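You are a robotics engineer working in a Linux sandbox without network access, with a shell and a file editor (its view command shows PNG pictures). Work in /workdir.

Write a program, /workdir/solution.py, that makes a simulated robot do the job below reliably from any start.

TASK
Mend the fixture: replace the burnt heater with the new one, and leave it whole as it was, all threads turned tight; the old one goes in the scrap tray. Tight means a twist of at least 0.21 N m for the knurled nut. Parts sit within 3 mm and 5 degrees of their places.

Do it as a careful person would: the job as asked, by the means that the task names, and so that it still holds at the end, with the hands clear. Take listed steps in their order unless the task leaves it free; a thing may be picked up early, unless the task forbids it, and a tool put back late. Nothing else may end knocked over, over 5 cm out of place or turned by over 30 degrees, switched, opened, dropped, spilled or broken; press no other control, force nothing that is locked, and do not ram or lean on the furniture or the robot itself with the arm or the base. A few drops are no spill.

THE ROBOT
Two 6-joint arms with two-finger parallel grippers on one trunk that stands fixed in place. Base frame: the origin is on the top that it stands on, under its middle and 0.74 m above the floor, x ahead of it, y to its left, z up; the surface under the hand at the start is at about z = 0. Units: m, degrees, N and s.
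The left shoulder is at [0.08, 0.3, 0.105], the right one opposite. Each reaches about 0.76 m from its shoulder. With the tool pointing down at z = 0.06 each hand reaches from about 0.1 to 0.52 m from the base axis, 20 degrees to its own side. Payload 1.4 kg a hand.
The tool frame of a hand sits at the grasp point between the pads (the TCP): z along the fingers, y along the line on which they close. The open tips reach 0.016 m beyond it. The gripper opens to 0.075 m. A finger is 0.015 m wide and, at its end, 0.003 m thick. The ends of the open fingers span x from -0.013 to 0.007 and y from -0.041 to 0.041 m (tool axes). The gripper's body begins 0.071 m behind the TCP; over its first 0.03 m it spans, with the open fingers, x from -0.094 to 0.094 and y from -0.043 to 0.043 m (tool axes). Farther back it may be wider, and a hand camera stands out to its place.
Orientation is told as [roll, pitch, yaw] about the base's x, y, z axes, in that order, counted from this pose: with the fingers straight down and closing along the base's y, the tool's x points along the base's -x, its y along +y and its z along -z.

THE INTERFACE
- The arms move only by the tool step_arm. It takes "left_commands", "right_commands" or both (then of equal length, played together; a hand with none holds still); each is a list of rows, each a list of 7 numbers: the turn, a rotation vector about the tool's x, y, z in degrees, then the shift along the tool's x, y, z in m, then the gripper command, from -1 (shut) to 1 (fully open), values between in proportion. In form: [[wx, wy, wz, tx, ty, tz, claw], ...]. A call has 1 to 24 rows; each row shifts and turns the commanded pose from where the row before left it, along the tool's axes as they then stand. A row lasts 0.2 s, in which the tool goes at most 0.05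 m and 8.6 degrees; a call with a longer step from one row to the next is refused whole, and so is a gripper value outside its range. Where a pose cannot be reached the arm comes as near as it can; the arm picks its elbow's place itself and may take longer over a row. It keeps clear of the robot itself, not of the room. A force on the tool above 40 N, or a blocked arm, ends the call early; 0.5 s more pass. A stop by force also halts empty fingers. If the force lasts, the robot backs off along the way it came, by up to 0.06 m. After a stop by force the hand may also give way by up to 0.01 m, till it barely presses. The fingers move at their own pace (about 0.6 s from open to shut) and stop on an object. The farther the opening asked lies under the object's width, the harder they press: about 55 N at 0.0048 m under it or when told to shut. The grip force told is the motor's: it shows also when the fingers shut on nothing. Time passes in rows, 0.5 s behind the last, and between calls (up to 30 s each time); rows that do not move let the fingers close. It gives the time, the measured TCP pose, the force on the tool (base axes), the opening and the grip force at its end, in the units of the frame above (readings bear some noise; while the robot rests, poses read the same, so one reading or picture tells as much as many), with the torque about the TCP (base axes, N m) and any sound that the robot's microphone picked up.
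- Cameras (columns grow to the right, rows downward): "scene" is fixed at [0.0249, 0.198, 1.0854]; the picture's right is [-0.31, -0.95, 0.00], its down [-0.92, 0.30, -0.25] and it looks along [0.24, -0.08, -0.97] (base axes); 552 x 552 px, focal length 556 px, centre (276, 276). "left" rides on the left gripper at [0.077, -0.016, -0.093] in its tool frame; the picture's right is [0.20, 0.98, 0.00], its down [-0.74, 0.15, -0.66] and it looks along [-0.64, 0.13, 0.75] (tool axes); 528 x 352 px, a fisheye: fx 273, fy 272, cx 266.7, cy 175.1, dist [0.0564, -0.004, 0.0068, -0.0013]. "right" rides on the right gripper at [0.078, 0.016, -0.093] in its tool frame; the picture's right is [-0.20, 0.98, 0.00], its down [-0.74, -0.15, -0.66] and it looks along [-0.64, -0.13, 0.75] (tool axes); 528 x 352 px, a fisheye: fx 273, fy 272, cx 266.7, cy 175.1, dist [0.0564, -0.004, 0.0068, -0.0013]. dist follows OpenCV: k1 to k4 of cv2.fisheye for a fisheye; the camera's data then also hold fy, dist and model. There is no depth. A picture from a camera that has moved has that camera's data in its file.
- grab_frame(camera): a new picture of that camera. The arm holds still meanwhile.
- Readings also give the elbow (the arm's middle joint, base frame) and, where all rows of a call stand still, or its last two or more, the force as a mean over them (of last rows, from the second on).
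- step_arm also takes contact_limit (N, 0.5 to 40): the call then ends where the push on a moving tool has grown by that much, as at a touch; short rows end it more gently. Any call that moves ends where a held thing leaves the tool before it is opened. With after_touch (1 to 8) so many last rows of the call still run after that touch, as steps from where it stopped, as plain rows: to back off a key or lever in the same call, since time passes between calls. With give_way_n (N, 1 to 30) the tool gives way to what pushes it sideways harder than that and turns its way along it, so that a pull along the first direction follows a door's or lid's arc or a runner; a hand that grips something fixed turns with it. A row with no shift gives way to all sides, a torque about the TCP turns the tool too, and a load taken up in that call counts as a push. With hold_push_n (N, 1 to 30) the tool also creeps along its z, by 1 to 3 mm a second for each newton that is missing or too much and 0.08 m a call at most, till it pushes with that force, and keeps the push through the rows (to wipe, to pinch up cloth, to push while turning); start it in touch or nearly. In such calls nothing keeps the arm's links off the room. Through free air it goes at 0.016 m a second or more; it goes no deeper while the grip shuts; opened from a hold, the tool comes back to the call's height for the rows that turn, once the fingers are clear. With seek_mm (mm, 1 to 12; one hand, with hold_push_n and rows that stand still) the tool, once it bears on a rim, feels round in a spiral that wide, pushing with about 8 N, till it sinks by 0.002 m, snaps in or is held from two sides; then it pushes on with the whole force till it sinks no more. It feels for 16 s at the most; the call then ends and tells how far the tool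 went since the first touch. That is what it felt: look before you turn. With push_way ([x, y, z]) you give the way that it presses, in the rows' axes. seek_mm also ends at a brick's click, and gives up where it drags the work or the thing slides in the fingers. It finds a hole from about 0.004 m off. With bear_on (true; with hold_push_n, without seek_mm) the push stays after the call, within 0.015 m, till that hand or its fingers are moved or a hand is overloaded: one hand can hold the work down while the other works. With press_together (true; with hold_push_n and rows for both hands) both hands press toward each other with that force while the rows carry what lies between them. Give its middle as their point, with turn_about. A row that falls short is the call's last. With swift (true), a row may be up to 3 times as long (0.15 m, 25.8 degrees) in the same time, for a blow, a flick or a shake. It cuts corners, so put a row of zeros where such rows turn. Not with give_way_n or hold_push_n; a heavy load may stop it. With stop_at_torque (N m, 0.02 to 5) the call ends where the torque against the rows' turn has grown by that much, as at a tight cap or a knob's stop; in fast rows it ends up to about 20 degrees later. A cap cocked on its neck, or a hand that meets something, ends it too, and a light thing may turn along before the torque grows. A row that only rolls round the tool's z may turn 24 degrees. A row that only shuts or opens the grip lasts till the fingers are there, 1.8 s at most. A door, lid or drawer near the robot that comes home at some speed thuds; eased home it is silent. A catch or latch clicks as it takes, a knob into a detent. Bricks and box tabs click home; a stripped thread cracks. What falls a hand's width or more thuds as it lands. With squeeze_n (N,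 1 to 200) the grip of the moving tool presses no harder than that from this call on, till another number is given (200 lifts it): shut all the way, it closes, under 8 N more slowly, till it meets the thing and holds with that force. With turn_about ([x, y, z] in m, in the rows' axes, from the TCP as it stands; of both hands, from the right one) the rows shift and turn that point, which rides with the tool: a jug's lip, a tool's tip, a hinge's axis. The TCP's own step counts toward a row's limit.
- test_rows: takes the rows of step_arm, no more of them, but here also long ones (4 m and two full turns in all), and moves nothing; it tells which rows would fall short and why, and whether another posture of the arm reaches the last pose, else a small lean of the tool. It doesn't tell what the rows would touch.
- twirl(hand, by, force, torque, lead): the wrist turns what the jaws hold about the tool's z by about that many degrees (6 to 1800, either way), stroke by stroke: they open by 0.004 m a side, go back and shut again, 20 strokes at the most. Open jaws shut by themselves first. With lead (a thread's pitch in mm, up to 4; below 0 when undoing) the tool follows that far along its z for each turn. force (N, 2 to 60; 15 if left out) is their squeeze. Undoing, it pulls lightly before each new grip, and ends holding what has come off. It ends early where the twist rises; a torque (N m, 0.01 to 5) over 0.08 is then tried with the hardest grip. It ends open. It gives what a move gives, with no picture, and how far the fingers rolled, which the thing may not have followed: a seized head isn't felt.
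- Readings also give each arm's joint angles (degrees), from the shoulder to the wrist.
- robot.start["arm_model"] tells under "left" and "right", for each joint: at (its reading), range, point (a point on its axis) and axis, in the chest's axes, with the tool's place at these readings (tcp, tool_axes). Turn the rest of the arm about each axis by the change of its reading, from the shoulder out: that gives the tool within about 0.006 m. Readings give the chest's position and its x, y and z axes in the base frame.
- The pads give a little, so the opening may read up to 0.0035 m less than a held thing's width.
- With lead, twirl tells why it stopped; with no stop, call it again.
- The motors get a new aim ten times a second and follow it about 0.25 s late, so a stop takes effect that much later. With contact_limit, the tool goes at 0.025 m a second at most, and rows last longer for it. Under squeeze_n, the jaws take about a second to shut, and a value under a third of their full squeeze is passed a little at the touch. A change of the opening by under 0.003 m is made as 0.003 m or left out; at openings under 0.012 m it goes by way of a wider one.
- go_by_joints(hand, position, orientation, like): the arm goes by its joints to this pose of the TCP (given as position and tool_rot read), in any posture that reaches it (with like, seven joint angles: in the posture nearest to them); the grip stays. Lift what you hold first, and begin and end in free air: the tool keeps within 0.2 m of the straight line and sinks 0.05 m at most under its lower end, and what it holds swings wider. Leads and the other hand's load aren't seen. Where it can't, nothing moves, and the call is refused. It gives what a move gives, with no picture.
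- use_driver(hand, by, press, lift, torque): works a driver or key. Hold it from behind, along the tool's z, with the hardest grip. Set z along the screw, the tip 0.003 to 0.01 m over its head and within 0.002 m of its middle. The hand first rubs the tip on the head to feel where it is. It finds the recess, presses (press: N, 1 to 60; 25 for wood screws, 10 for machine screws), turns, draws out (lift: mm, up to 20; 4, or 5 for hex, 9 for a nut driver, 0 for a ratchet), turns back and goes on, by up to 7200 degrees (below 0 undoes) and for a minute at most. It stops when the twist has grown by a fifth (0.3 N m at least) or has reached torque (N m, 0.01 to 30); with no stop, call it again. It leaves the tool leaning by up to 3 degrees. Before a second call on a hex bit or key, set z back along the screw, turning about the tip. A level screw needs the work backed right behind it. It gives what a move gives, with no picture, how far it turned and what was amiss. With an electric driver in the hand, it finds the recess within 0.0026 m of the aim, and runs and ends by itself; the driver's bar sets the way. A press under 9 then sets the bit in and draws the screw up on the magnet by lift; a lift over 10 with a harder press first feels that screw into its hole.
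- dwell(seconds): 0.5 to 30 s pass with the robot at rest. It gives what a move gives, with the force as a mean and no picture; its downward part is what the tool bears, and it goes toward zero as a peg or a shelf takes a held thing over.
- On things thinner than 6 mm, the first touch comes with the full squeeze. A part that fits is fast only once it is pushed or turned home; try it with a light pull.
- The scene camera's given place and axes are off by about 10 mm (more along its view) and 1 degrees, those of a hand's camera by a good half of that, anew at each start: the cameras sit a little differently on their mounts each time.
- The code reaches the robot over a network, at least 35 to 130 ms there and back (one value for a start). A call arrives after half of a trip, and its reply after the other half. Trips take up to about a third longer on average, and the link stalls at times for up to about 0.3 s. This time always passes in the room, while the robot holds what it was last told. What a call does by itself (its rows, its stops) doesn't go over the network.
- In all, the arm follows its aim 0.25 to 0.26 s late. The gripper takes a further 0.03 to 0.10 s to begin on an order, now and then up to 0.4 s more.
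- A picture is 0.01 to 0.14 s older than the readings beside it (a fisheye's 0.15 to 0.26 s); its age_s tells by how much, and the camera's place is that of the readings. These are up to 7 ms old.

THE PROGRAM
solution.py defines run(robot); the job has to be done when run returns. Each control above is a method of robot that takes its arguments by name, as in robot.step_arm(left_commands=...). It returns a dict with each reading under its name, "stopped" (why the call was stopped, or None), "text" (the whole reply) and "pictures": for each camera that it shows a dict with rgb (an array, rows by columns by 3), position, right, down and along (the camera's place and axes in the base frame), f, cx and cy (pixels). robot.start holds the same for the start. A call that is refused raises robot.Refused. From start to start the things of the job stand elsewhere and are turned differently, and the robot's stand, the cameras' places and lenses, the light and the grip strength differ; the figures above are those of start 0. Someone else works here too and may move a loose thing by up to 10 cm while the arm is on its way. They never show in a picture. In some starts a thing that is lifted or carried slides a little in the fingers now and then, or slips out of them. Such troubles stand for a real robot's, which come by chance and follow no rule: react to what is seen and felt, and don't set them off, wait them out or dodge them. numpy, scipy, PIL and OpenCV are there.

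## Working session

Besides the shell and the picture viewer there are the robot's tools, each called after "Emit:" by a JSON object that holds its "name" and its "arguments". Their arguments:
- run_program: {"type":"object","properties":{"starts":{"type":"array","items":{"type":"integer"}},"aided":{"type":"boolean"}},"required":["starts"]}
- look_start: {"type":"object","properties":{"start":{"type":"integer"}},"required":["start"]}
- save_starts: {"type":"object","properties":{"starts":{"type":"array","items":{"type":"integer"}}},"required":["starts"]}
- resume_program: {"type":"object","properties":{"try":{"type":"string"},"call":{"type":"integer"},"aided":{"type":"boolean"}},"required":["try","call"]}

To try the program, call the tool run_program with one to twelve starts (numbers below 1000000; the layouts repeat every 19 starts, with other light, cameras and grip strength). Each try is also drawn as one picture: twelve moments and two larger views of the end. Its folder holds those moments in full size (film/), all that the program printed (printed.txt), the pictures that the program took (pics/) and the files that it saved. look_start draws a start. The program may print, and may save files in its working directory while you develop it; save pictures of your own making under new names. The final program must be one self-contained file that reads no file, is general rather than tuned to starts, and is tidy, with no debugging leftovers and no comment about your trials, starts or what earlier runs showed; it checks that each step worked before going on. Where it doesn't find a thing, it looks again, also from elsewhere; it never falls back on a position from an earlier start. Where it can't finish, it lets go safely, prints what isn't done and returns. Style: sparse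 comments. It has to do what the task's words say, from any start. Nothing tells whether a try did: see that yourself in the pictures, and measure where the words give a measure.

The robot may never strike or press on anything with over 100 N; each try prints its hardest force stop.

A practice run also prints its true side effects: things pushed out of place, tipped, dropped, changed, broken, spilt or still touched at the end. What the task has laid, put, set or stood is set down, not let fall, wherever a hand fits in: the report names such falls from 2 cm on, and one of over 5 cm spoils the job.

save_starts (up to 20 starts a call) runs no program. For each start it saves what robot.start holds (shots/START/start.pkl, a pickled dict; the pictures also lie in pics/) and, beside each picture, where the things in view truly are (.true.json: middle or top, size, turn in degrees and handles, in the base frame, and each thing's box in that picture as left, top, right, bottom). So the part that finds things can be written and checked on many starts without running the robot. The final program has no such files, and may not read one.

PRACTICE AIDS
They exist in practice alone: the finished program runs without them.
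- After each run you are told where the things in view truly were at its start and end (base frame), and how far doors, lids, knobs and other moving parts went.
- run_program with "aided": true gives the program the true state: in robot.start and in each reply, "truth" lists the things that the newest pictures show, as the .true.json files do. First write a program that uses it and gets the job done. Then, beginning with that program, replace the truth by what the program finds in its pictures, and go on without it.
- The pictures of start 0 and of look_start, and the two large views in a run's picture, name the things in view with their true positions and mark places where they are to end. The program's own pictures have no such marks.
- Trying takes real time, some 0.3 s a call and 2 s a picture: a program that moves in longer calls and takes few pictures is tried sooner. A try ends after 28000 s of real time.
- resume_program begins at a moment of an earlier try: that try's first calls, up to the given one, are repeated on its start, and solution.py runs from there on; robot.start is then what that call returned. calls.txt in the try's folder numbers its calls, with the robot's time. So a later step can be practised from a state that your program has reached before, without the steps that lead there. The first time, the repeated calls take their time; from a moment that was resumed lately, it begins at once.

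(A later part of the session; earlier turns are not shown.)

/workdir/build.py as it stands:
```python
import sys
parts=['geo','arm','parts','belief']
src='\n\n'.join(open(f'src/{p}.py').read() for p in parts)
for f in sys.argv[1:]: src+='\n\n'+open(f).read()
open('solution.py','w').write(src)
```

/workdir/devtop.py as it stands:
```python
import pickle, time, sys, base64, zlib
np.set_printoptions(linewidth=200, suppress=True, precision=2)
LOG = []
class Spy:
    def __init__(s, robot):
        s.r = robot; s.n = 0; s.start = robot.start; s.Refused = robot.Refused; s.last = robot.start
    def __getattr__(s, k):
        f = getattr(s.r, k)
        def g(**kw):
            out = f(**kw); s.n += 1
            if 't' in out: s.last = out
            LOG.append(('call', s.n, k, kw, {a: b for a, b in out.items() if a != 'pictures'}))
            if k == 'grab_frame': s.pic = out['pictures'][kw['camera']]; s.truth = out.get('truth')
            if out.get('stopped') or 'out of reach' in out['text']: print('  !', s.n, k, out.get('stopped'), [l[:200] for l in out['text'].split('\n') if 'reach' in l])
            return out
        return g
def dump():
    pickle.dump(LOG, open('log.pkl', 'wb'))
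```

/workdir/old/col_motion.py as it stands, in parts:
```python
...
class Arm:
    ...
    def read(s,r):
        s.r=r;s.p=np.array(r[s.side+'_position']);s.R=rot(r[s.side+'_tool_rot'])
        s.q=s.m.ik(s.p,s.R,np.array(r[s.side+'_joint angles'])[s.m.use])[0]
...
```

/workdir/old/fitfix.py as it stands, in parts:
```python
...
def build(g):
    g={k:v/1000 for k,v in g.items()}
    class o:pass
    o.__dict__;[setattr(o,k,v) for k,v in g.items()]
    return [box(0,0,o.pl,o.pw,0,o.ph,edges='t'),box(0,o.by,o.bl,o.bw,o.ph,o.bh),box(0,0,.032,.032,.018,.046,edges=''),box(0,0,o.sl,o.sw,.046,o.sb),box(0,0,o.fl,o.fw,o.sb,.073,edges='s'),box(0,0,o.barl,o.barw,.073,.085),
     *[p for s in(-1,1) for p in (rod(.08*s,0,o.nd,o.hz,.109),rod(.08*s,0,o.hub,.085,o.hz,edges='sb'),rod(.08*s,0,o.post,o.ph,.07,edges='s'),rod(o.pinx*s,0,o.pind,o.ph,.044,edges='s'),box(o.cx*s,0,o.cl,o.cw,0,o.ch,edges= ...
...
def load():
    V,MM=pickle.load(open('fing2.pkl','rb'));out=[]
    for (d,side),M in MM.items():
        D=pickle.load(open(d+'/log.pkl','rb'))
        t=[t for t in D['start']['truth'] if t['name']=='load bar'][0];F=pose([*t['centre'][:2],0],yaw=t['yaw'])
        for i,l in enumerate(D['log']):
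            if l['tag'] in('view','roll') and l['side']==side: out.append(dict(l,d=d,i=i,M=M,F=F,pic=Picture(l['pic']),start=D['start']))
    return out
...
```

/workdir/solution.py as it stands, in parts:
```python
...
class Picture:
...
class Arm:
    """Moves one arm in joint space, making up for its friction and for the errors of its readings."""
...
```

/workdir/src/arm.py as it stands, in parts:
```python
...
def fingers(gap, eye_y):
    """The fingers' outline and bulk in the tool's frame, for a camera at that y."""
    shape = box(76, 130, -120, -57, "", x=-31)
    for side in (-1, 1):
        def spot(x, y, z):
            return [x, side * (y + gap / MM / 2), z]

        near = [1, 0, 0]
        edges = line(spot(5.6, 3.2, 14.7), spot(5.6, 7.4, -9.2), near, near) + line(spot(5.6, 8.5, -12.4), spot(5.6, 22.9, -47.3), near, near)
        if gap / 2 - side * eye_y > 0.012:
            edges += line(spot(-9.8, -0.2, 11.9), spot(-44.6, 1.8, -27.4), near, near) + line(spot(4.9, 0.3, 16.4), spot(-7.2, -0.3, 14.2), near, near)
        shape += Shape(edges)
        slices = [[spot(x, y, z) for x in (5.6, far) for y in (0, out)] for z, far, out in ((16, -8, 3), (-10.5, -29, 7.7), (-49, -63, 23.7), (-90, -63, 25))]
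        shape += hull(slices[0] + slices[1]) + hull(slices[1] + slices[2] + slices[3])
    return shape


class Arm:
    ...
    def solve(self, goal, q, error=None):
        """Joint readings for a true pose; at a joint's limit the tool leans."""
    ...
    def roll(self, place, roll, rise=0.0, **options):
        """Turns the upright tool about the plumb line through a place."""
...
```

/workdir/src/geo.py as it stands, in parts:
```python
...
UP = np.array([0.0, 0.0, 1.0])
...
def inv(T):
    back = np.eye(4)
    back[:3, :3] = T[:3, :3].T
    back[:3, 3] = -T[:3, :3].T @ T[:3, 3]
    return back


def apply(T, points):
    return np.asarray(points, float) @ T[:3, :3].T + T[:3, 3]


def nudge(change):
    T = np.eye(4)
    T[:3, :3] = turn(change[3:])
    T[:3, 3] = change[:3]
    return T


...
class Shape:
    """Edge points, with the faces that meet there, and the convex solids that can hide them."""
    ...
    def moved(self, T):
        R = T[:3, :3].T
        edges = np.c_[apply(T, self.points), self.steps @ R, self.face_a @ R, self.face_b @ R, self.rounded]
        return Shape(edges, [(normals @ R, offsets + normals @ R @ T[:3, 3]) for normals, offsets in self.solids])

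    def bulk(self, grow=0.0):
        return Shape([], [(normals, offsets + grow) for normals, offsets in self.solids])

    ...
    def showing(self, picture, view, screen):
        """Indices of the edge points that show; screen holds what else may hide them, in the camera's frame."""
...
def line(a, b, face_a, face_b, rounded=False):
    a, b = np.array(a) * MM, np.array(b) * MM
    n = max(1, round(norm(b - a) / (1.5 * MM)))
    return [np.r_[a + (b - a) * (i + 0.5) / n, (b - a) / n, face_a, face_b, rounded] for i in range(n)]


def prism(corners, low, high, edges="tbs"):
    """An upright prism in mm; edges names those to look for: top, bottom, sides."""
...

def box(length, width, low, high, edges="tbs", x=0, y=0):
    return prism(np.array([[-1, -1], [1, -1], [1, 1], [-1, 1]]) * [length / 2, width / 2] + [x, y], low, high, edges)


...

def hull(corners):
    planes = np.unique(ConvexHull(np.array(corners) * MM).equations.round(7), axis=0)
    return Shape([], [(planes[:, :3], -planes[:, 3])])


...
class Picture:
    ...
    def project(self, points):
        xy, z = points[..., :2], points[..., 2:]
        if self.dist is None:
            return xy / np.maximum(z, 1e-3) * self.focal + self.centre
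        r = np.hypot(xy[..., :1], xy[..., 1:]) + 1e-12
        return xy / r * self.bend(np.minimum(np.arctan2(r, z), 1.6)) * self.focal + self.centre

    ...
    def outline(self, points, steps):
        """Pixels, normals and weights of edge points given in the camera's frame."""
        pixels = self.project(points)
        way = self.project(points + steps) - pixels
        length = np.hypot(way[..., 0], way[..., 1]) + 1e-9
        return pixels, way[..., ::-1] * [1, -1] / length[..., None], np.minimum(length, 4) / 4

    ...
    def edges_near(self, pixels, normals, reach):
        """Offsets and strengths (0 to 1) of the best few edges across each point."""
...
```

```bash
cd /workdir
cat > dev.py <<'E'
import pickle,sys,os,glob,time
exec('\n\n'.join(open(f'src/{p}.py').read() for p in os.environ.get('PARTS','geo arm parts belief').split()))
from PIL import Image
np.set_printoptions(linewidth=200,suppress=True,precision=3)
def draw(pic,items,scale=3,crop=None):
    im=cv2.resize(pic.rgb,None,fx=scale,fy=scale,interpolation=cv2.INTER_CUBIC)
    for px,col in items:
        for u,v in (px+.5)*scale-.5:
            cv2.circle(im,(int(round(u*4)),int(round(v*4))),3,col,-1,shift=2)
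    if crop: im=im[int(crop[1]*scale):int(crop[3]*scale),int(crop[0]*scale):int(crop[2]*scale)]
    return im
def sheet(ims,out='v/a.png',cols=3):
    h=max(i.shape[0] for i in ims);w=max(i.shape[1] for i in ims)
    M=np.zeros((h*((len(ims)+cols-1)//cols),w*cols,3),np.uint8)
    for k,i in enumerate(ims): M[h*(k//cols):h*(k//cols)+i.shape[0],w*(k%cols):w*(k%cols)+i.shape[1]]=i
    Image.fromarray(M).save(out)
def pics(run):
    return {l[1]:dict(l[3],tag=l[2],pic=Picture(l[3]['pic'])) for l in pickle.load(open(f'runs/{run}/log.pkl','rb')) if l[0]=='pic'}
E
python3 - <<'E'
from dev import *
P=pics('009_start0')
sheet([draw(P[k]['pic'],[],2.5,(80,0,440,230)) for k in (208,256,304,353,361,373)],cols=2)
E
```

```text
(no output)
```

View /workdir/v/a.png

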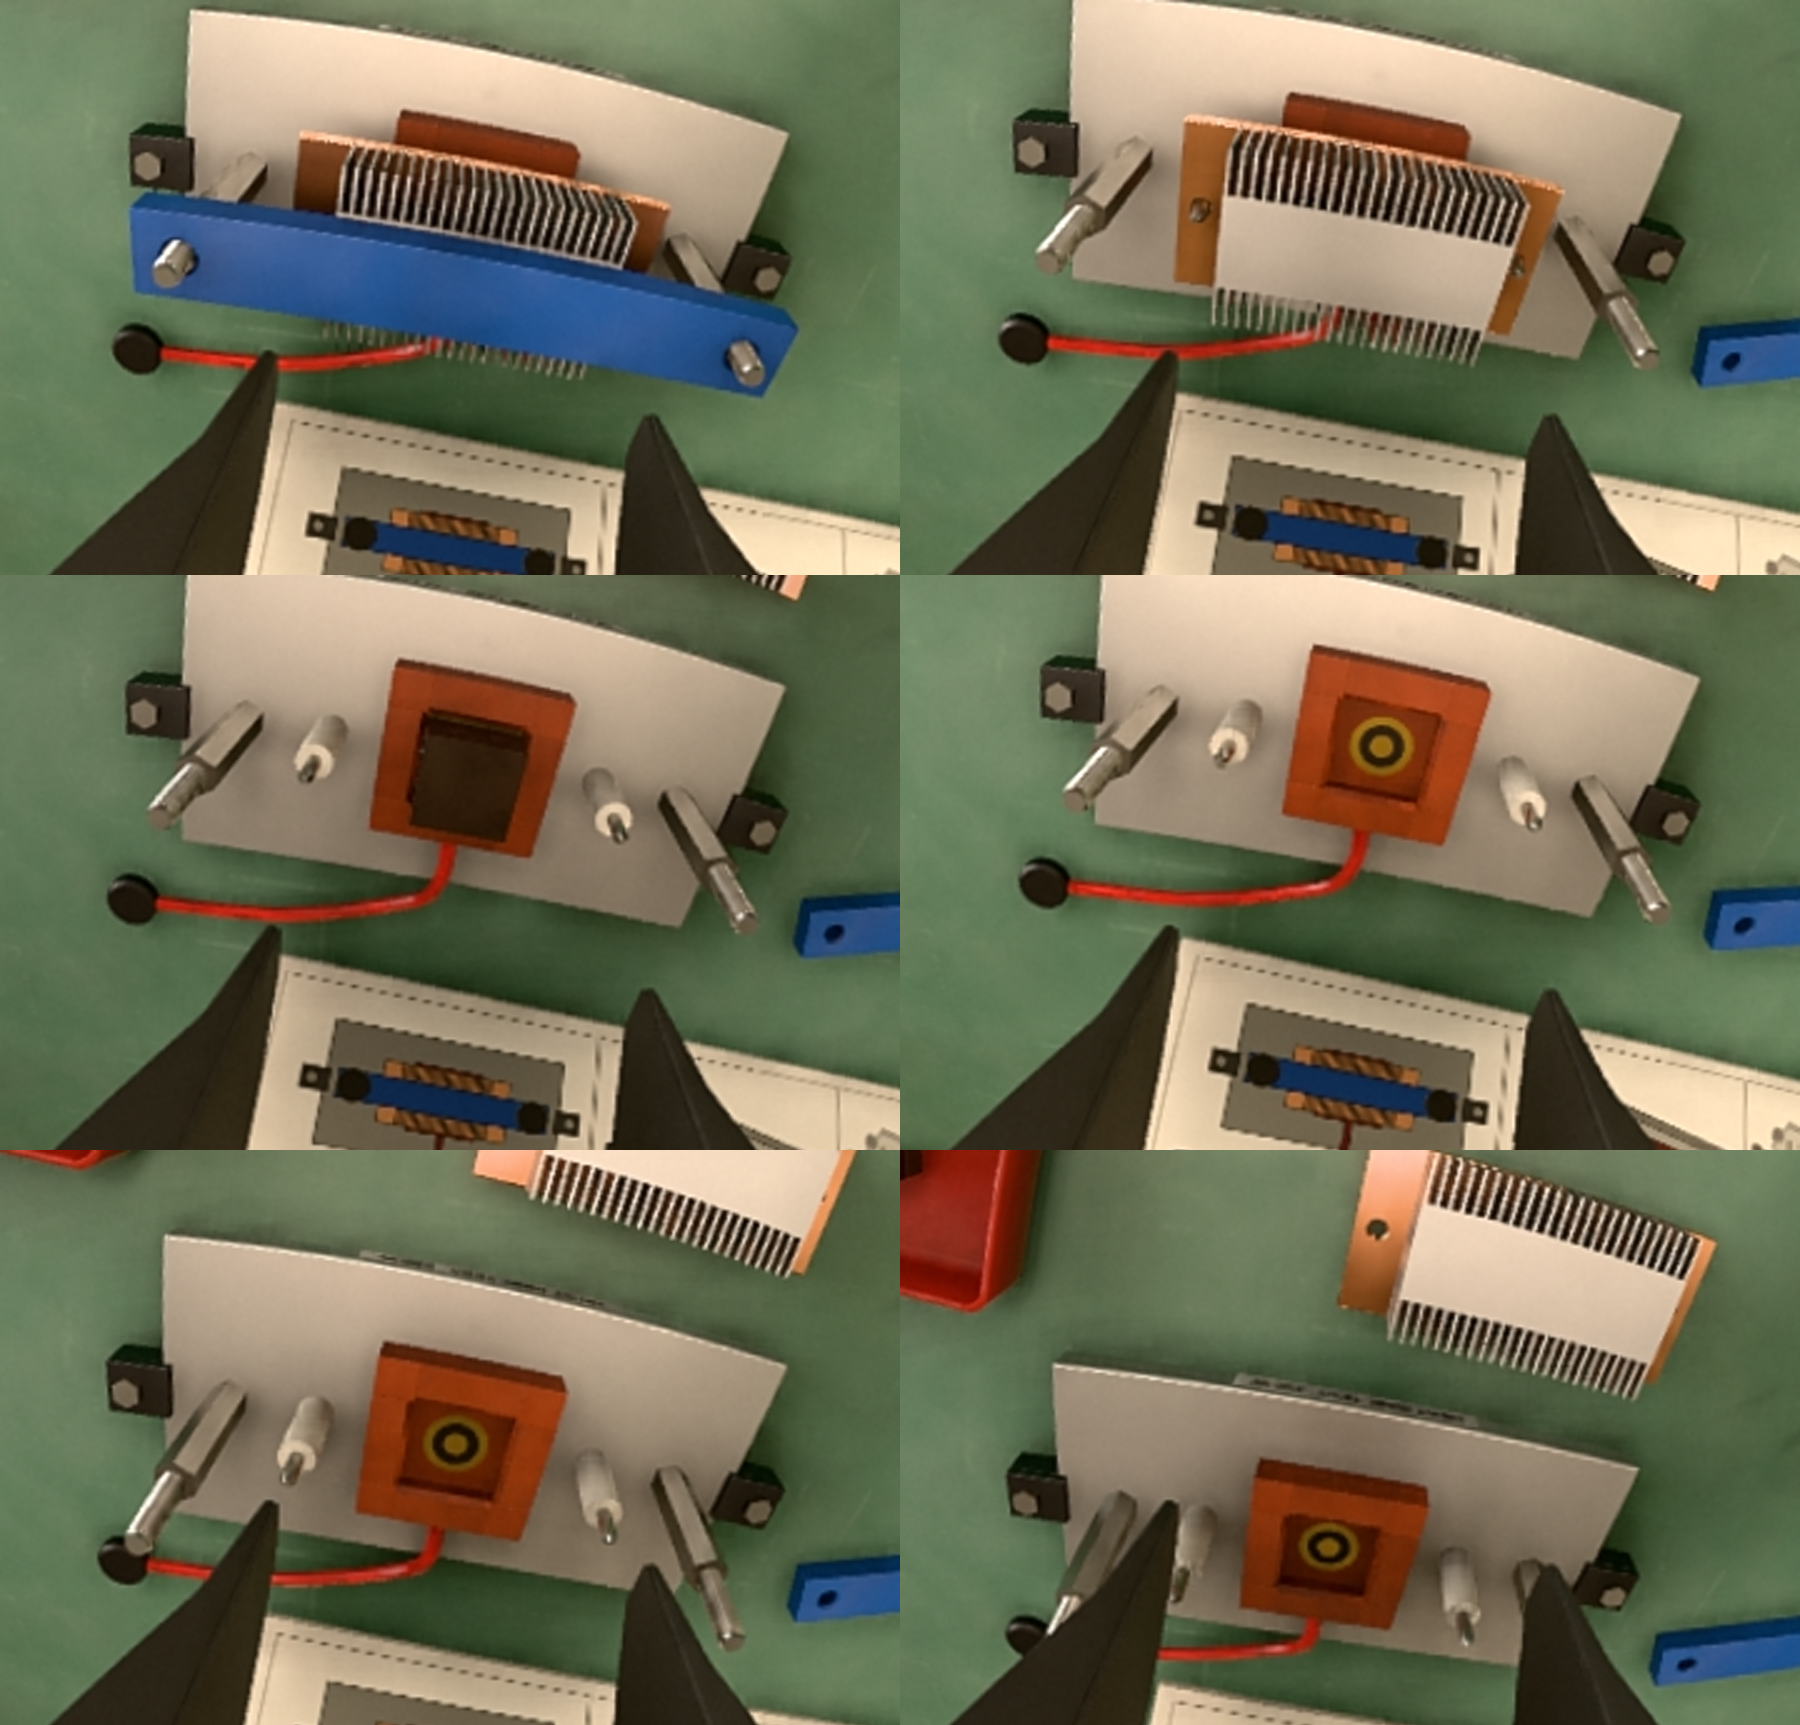

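```bash
cd /workdir; python3 - <<'E'
from dev import *
P=pics('009_start0')
sheet([draw(P[k]['pic'],[],1.25) for k in (95,97,108,188,230,236,238,252,278,282,286,300,326,330,345)],cols=3)
E
```

```text
(no output)
```

View /workdir/v/a.png

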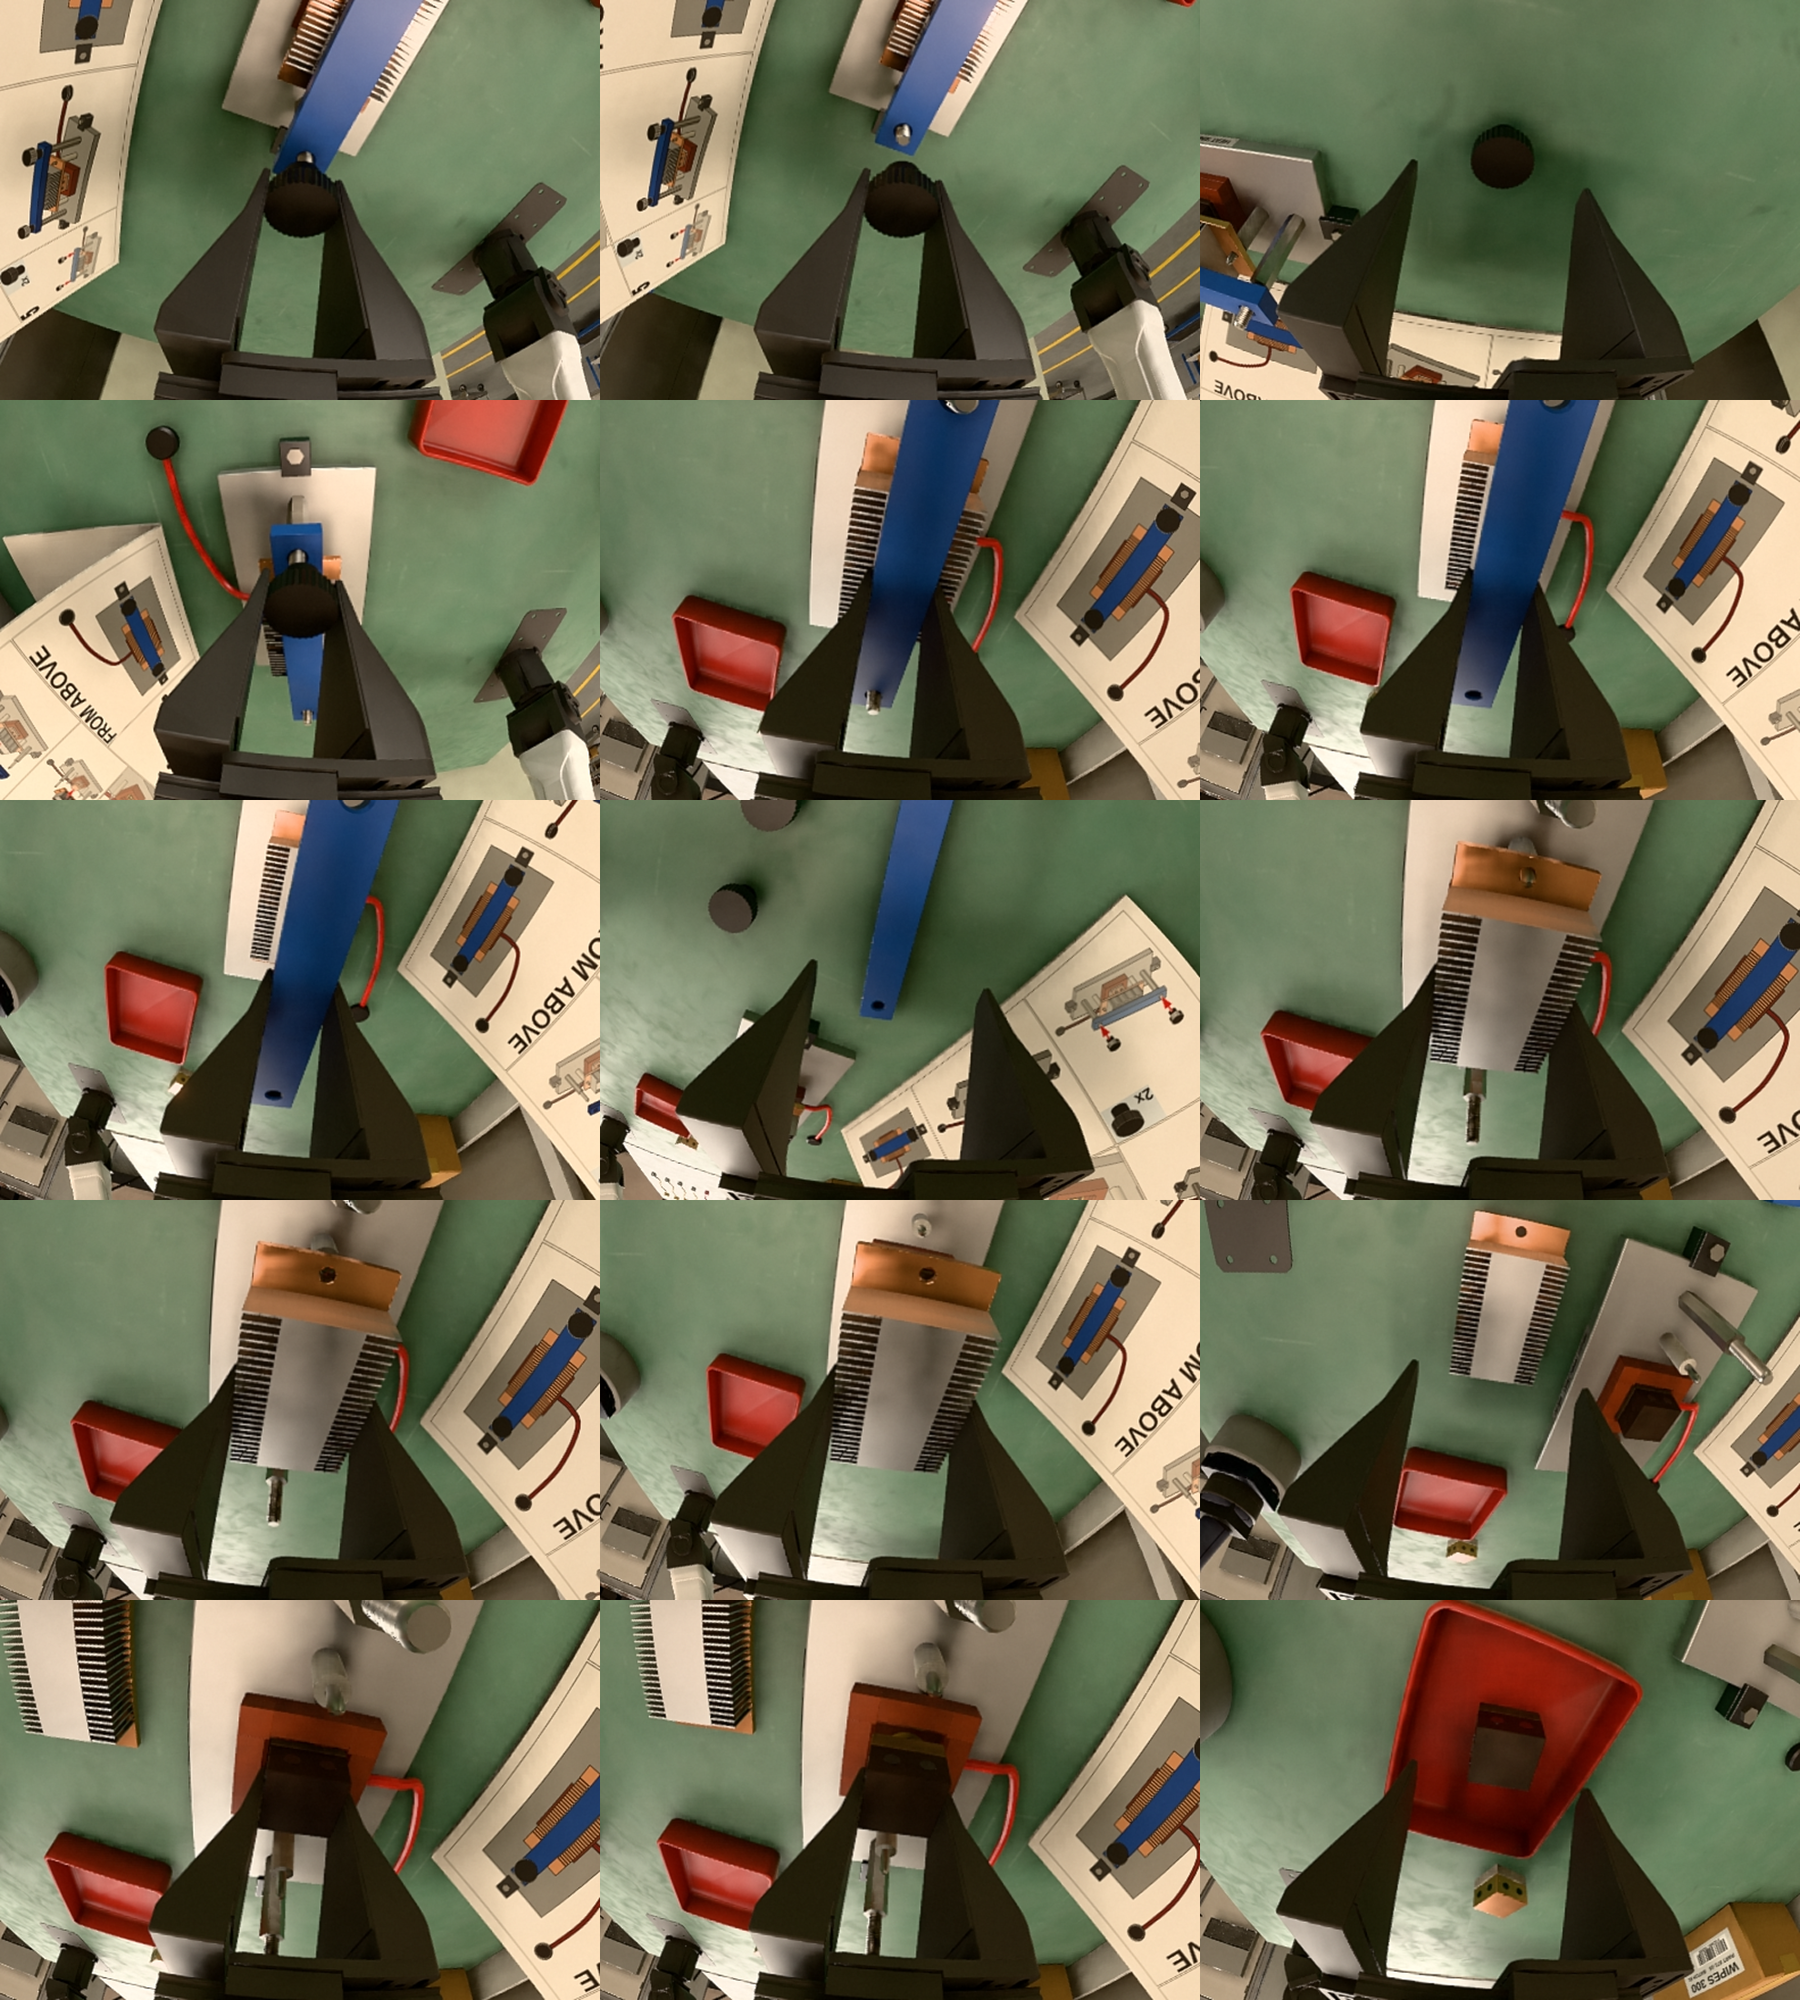

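```bash
cd /workdir; python3 - <<'E'
s=open('src/geo.py').read()
a=s.index('def box(');b=s.index('def hull(')
s=s[:a]+'''def oblong(length, width, x=0, y=0):
    return np.array([[-1, -1], [1, -1], [1, 1], [-1, 1]]) * [length / 2, width / 2] + [x, y]


def circle(diameter, x=0):
    sides = 24 if diameter > 12 else 12
    angles = np.arange(sides) * 2 * np.pi / sides
    return np.c_[np.cos(angles), np.sin(angles)] * diameter / (1 + np.cos(np.pi / sides)) + [x, 0]


def mark(corners, z):
    """An outline on a top face."""
    return Shape([row for a, b in zip(corners, np.roll(corners, -1, 0)) for row in line([*a, z], [*b, z], UP, UP)])


'''+s[b:]
open('src/geo.py','w').write(s)
s=open('src/arm.py').read()
s=s.replace('box(76, 130, -120, -57, "", x=-31)','prism(oblong(76, 130, -31), -120, -57, "")')
open('src/arm.py','w').write(s)
E
cat > bundle.py <<'E'
from dev import *
def bundle(build,G,free,L,reaches=(4,3,2,2,2)):
    """L: dicts with pic,V,scr,key ; build(G,key)->Shape"""
    G=dict(G)
    for reach in reaches:
        SS={}
        for key in {l['key'] for l in L}:
            S=build(G,key);SS[key]=S,np.stack([(build({**G,k:G[k]+1e-5},key).points-S.points)/1e-5 for k in free],2)
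        rows=[]
        for l in L:
            S,dP=SS[l['key']];pic,V=l['pic'],l['V'];idx=S.showing(pic,V,l['scr'])
            if len(idx)<10: continue
            loc=S.points[idx];pts=apply(V,loc)
            px,n,w=pic.outline(pts,S.steps[idx]@V[:3,:3].T);off,st=pic.edges_near(px,n,reach)
            pull=np.stack([((pic.project(pts+1e-5*a)-px)*n).sum(1) for a in V[:3,:3].T],1)/1e-5
            rows.append([l,np.c_[pull,np.cross(loc,pull)],np.einsum('ni,nik->nk',pull,dP[idx]),off,st,w,np.zeros(6)])
        g=np.zeros(len(free))
        for sp in np.geomspace(reach/2,.5,5):
            H=np.eye(len(free))*.5;b=np.zeros(len(free));tmp=[];tot=0;cnt=0
            for l,J,K,off,st,w,c in rows:
                miss=off-(J@c+K@g)[:,None];m=st*np.exp(-.5*(miss/sp)**2);sh=m/(m.sum(1,keepdims=True)+.15)*w[:,None]/sp**2
                W=sh.sum(1);y=(sh*off).sum(1);A=np.linalg.inv(J.T@(J*W[:,None])+l.get('prior',np.eye(6)*1e4));B=J.T@(K*W[:,None])
                H+=K.T@(K*W[:,None])-B.T@A@B;b+=K.T@y-B.T@A@(J.T@y);tmp.append((A,B,J.T@y));tot+=m.max(1)@w;cnt+=w.sum()
            g=np.linalg.solve(H,b)
            for r,(A,B,y) in zip(rows,tmp): r[6]=A@(y-B@g)
        for r in rows: r[0]['V']=r[0]['V']@nudge(r[6])
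        for k,d in zip(free,g): G[k]+=d
        print(round(tot/cnt,3),{k:round(float(G[k]),2) for k in free})
    print('sd',dict(zip(free,np.sqrt(np.diag(np.linalg.inv(H))).round(2).tolist())))
    return G
def show(build,G,L,scale=3,crop=(80,0,440,230),cols=2):
    ims=[]
    for l in L:
        S=build(G,l['key']);idx=S.showing(l['pic'],l['V'],l['scr']);ims.append(draw(l['pic'],[(l['pic'].project(apply(l['V'],S.points[idx])),(255,255,0))],scale,crop))
    sheet(ims,cols=cols)
E
cat > fit2.py <<'E'
from bundle import *
G=dict(pl=210.3,pw=110.1,ph=10.6,bl=60.1,bh=24.3,pk=34.1,post=13,pz=68.1,postx=80,stud=8,sz=94.1,sp=12,spz=44.1,spx=49,pin=4.5,pinz=55.1,cx=113,cl=25,cw=20.5,ch=14.3,ring=18,ring2=12.1,
 nd=29.5,hz=99.3,hub=16,nz=109.05,bw=25.7,bL=188.1,hole=9.5,sl=111.5,sw=54.1,sb=52.1,fl=77.5,pad=26.1,sh=6.5,hw=32,bt=85.05,st=73,ht=46.05)
def build(G,key):
    g=type('g',(),G)
    S=prism(oblong(g.pl,g.pw),0,g.ph,'t')+prism(oblong(g.bl,g.bl),g.ph,g.bh)+mark(oblong(g.pk,g.pk),g.bh)+mark(circle(g.ring2),18)
    for s in(-1,1):
        x=g.postx*s
        S+=prism(circle(g.post,x),g.ph,g.pz,'st')+prism(circle(g.stud,x),g.pz,g.sz,'st')+prism(circle(g.sp,g.spx*s),g.ph,g.spz,'st')+prism(circle(g.pin,g.spx*s),g.spz,g.pinz,'st')+prism(oblong(g.cl,g.cw,g.cx*s),0,g.ch,'t')
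        if key.count('nut')==2 or key.count('nut')==1 and s>0: S+=prism(circle(g.nd,x),g.hz,g.nz)+prism(circle(g.hub,x),g.bt,g.hz,'sb')
        if 'bar' in key: S+=mark(circle(g.hole,x),g.bt)
        if 'heat sink' in key: S+=mark(circle(g.sh,g.spx*s),g.sb)
    if 'bar' in key: S+=prism(oblong(g.bL,g.bw),g.st,g.bt)
    if 'heat sink' in key: S+=prism(oblong(g.sl,g.sw),g.ht,g.sb)+prism(oblong(g.fl,g.sw),g.sb,g.st,'s')+mark(oblong(g.fl,g.pad),g.st)
    if 'old' in key: S+=prism(oblong(g.hw,g.hw),18,g.ht,'ts')
    return S
P=pics('009_start0')
L={k:dict(l,V=l['view'],key=tuple(l['seated']),scr=fingers(l['gap'],l['mount'][1,3]).bulk(.001).moved(inv(l['mount']))) for k,l in P.items() if not l['held'] and l['tag'] not in('stroke','again') and (l['tag']!='parked' or k in(298,300,302))}
G=bundle(build,G,[k for k in G if k not in('pl','pw','nz')],list(L.values()),(4,3,3,2,2,2))
show(build,G,[L[k] for k in(208,256,304,361,309,261)])
pickle.dump(G,open('G.pkl','wb'))
E
python3 fit2.py
```

```text
Traceback (most recent call last):
  File "/workdir/fit2.py", line 19, in <module>
    G=bundle(build,G,[k for k in G if k not in('pl','pw','nz')],list(L.values()),(4,3,3,2,2,2))
  File "/workdir/bundle.py", line 8, in bundle
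    S=build(G,key);SS[key]=S,np.stack([(build({**G,k:G[k]+1e-5},key).points-S.points)/1e-5 for k in free],2)
                                        ~~~~~~~~~~~~~~~~~~~~~~~~~~~~~~~~~~~^~~~~~~~~
ValueError: operands could not be broadcast together with shapes (7160,3) (6632,3) 
```

View /workdir/v/a.png

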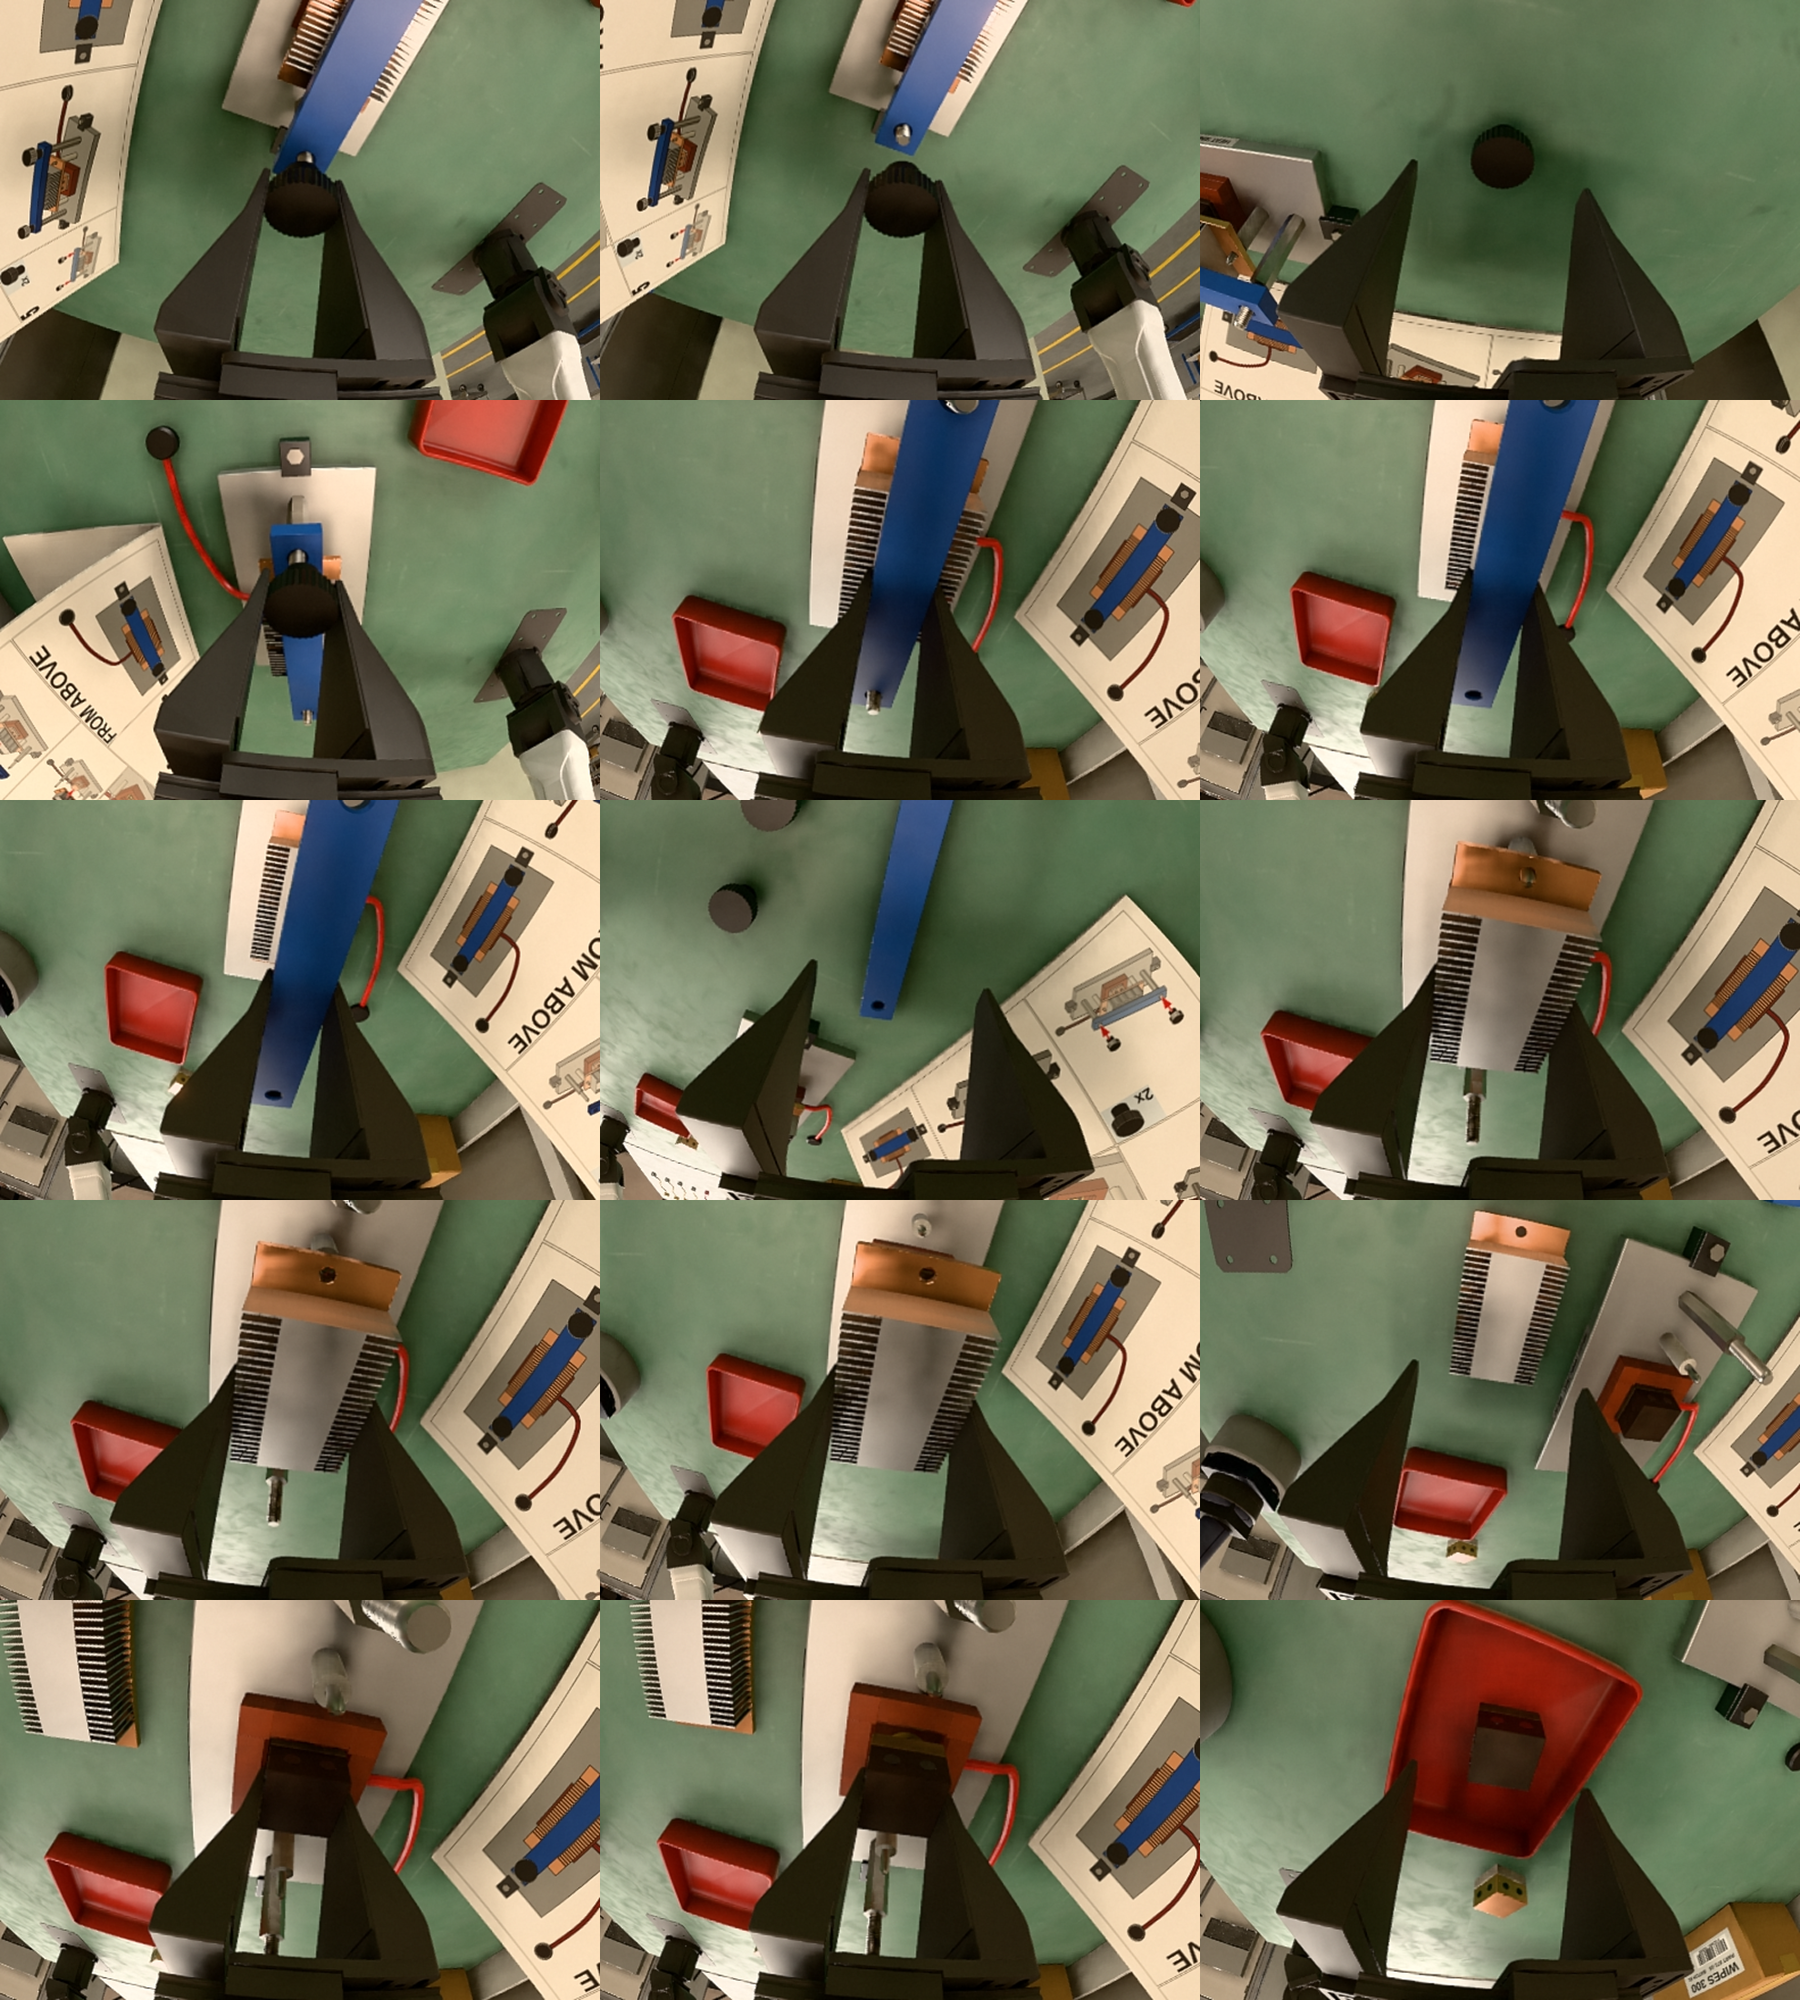

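```bash
cd /workdir; sed -i 's/sides = 24 if diameter > 12 else 12/sides = 24 if diameter > 15 else 12/' src/geo.py; rm v/a.png; python3 fit2.py 2>&1 | tail -3
```

```text
    S=build(G,key);SS[key]=S,np.stack([(build({**G,k:G[k]+1e-5},key).points-S.points)/1e-5 for k in free],2)
                                        ~~~~~~~~~~~~~~~~~~~~~~~~~~~~~~~~~~~^~~~~~~~~
ValueError: operands could not be broadcast together with shapes (5768,3) (5720,3) 
```

```bash
cd /workdir; sed -i 's/^def build(G,key):/G={k:v+.0137*i%.031 for i,(k,v) in enumerate(G.items())}\ndef build(G,key):/' fit2.py; python3 fit2.py 2>&1 | tail -3
```

```text
0.638 {'ph': 11.08, 'bl': 60.37, 'bh': 25.34, 'pk': 37.18, 'post': 13.44, 'pz': 67.24, 'postx': 80.56, 'stud': 7.76, 'sz': 95.57, 'sp': 12.05, 'spz': 43.76, 'spx': 49.35, 'pin': 4.76, 'pinz': 57.08, 'cx': 113.56, 'cl': 24.94, 'cw': 20.49, 'ch': 14.59, 'ring': 18.03, 'ring2': 12.11, 'nd': 29.81, 'hz': 99.18, 'hub': 16.45, 'bw': 26.4, 'bL': 189.2, 'hole': 10.1, 'sl': 112.42, 'sw': 54.11, 'sb': 51.74, 'fl': 80.49, 'pad': 26.57, 'sh': 6.86, 'hw': 32.0, 'bt': 84.5, 'st': 73.75, 'ht': 45.4}
0.639 {'ph': 11.08, 'bl': 60.37, 'bh': 25.33, 'pk': 37.18, 'post': 13.44, 'pz': 67.21, 'postx': 80.57, 'stud': 7.78, 'sz': 95.54, 'sp': 12.05, 'spz': 43.75, 'spx': 49.35, 'pin': 4.77, 'pinz': 57.02, 'cx': 113.56, 'cl': 24.94, 'cw': 20.5, 'ch': 14.59, 'ring': 18.03, 'ring2': 12.11, 'nd': 29.8, 'hz': 99.18, 'hub': 16.45, 'bw': 26.4, 'bL': 189.2, 'hole': 10.23, 'sl': 112.41, 'sw': 54.11, 'sb': 51.76, 'fl': 80.45, 'pad': 26.54, 'sh': 6.87, 'hw': 32.0, 'bt': 84.51, 'st': 73.75, 'ht': 45.39}
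sd {'ph': 0.07, 'bl': 0.03, 'bh': 0.07, 'pk': 0.05, 'post': 0.03, 'pz': 0.1, 'postx': 0.03, 'stud': 0.04, 'sz': 0.09, 'sp': 0.04, 'spz': 0.1, 'spx': 0.03, 'pin': 0.06, 'pinz': 0.14, 'cx': 0.04, 'cl': 0.06, 'cw': 0.06, 'ch': 0.08, 'ring': 1.41, 'ring2': 1.41, 'nd': 0.04, 'hz': 0.08, 'hub': 0.08, 'bw': 0.02, 'bL': 0.09, 'hole': 0.15, 'sl': 0.06, 'sw': 0.04, 'sb': 0.07, 'fl': 0.08, 'pad': 0.04, 'sh': 0.13, 'hw': 0.05, 'bt': 0.04, 'st': 0.05, 'ht': 0.07}
```

```bash
cd /workdir; sed -i "s/not in('pl','pw','nz')/not in('postx','nz')/; s/pk=34.1/pk=36.6/; s/sz=94.1/sz=95.1/; s/pinz=55.1/pinz=57.1/; s/fl=77.5/fl=80/;s/pz=68.1/pz=67.1/" fit2.py; python3 fit2.py 2>&1 | tail -2
```

```text
0.645 {'pl': 209.26, 'pw': 109.11, 'ph': 11.62, 'bl': 59.87, 'bh': 25.85, 'pk': 36.88, 'post': 13.35, 'pz': 67.56, 'stud': 7.67, 'sz': 95.71, 'sp': 11.94, 'spz': 44.17, 'spx': 49.02, 'pin': 4.74, 'pinz': 57.51, 'cx': 112.81, 'cl': 24.75, 'cw': 20.34, 'ch': 15.27, 'ring': 18.03, 'ring2': 12.11, 'nd': 29.61, 'hz': 99.25, 'hub': 16.34, 'bw': 26.15, 'bL': 187.93, 'hole': 10.25, 'sl': 111.59, 'sw': 53.63, 'sb': 52.08, 'fl': 79.99, 'pad': 26.2, 'sh': 6.74, 'hw': 31.76, 'bt': 84.68, 'st': 73.91, 'ht': 45.74}
sd {'pl': 0.08, 'pw': 0.04, 'ph': 0.08, 'bl': 0.03, 'bh': 0.08, 'pk': 0.05, 'post': 0.03, 'pz': 0.1, 'stud': 0.04, 'sz': 0.09, 'sp': 0.04, 'spz': 0.1, 'spx': 0.03, 'pin': 0.06, 'pinz': 0.14, 'cx': 0.05, 'cl': 0.06, 'cw': 0.06, 'ch': 0.09, 'ring': 1.41, 'ring2': 1.41, 'nd': 0.03, 'hz': 0.08, 'hub': 0.08, 'bw': 0.02, 'bL': 0.08, 'hole': 0.15, 'sl': 0.05, 'sw': 0.04, 'sb': 0.07, 'fl': 0.07, 'pad': 0.04, 'sh': 0.13, 'hw': 0.05, 'bt': 0.04, 'st': 0.05, 'ht': 0.07}
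```

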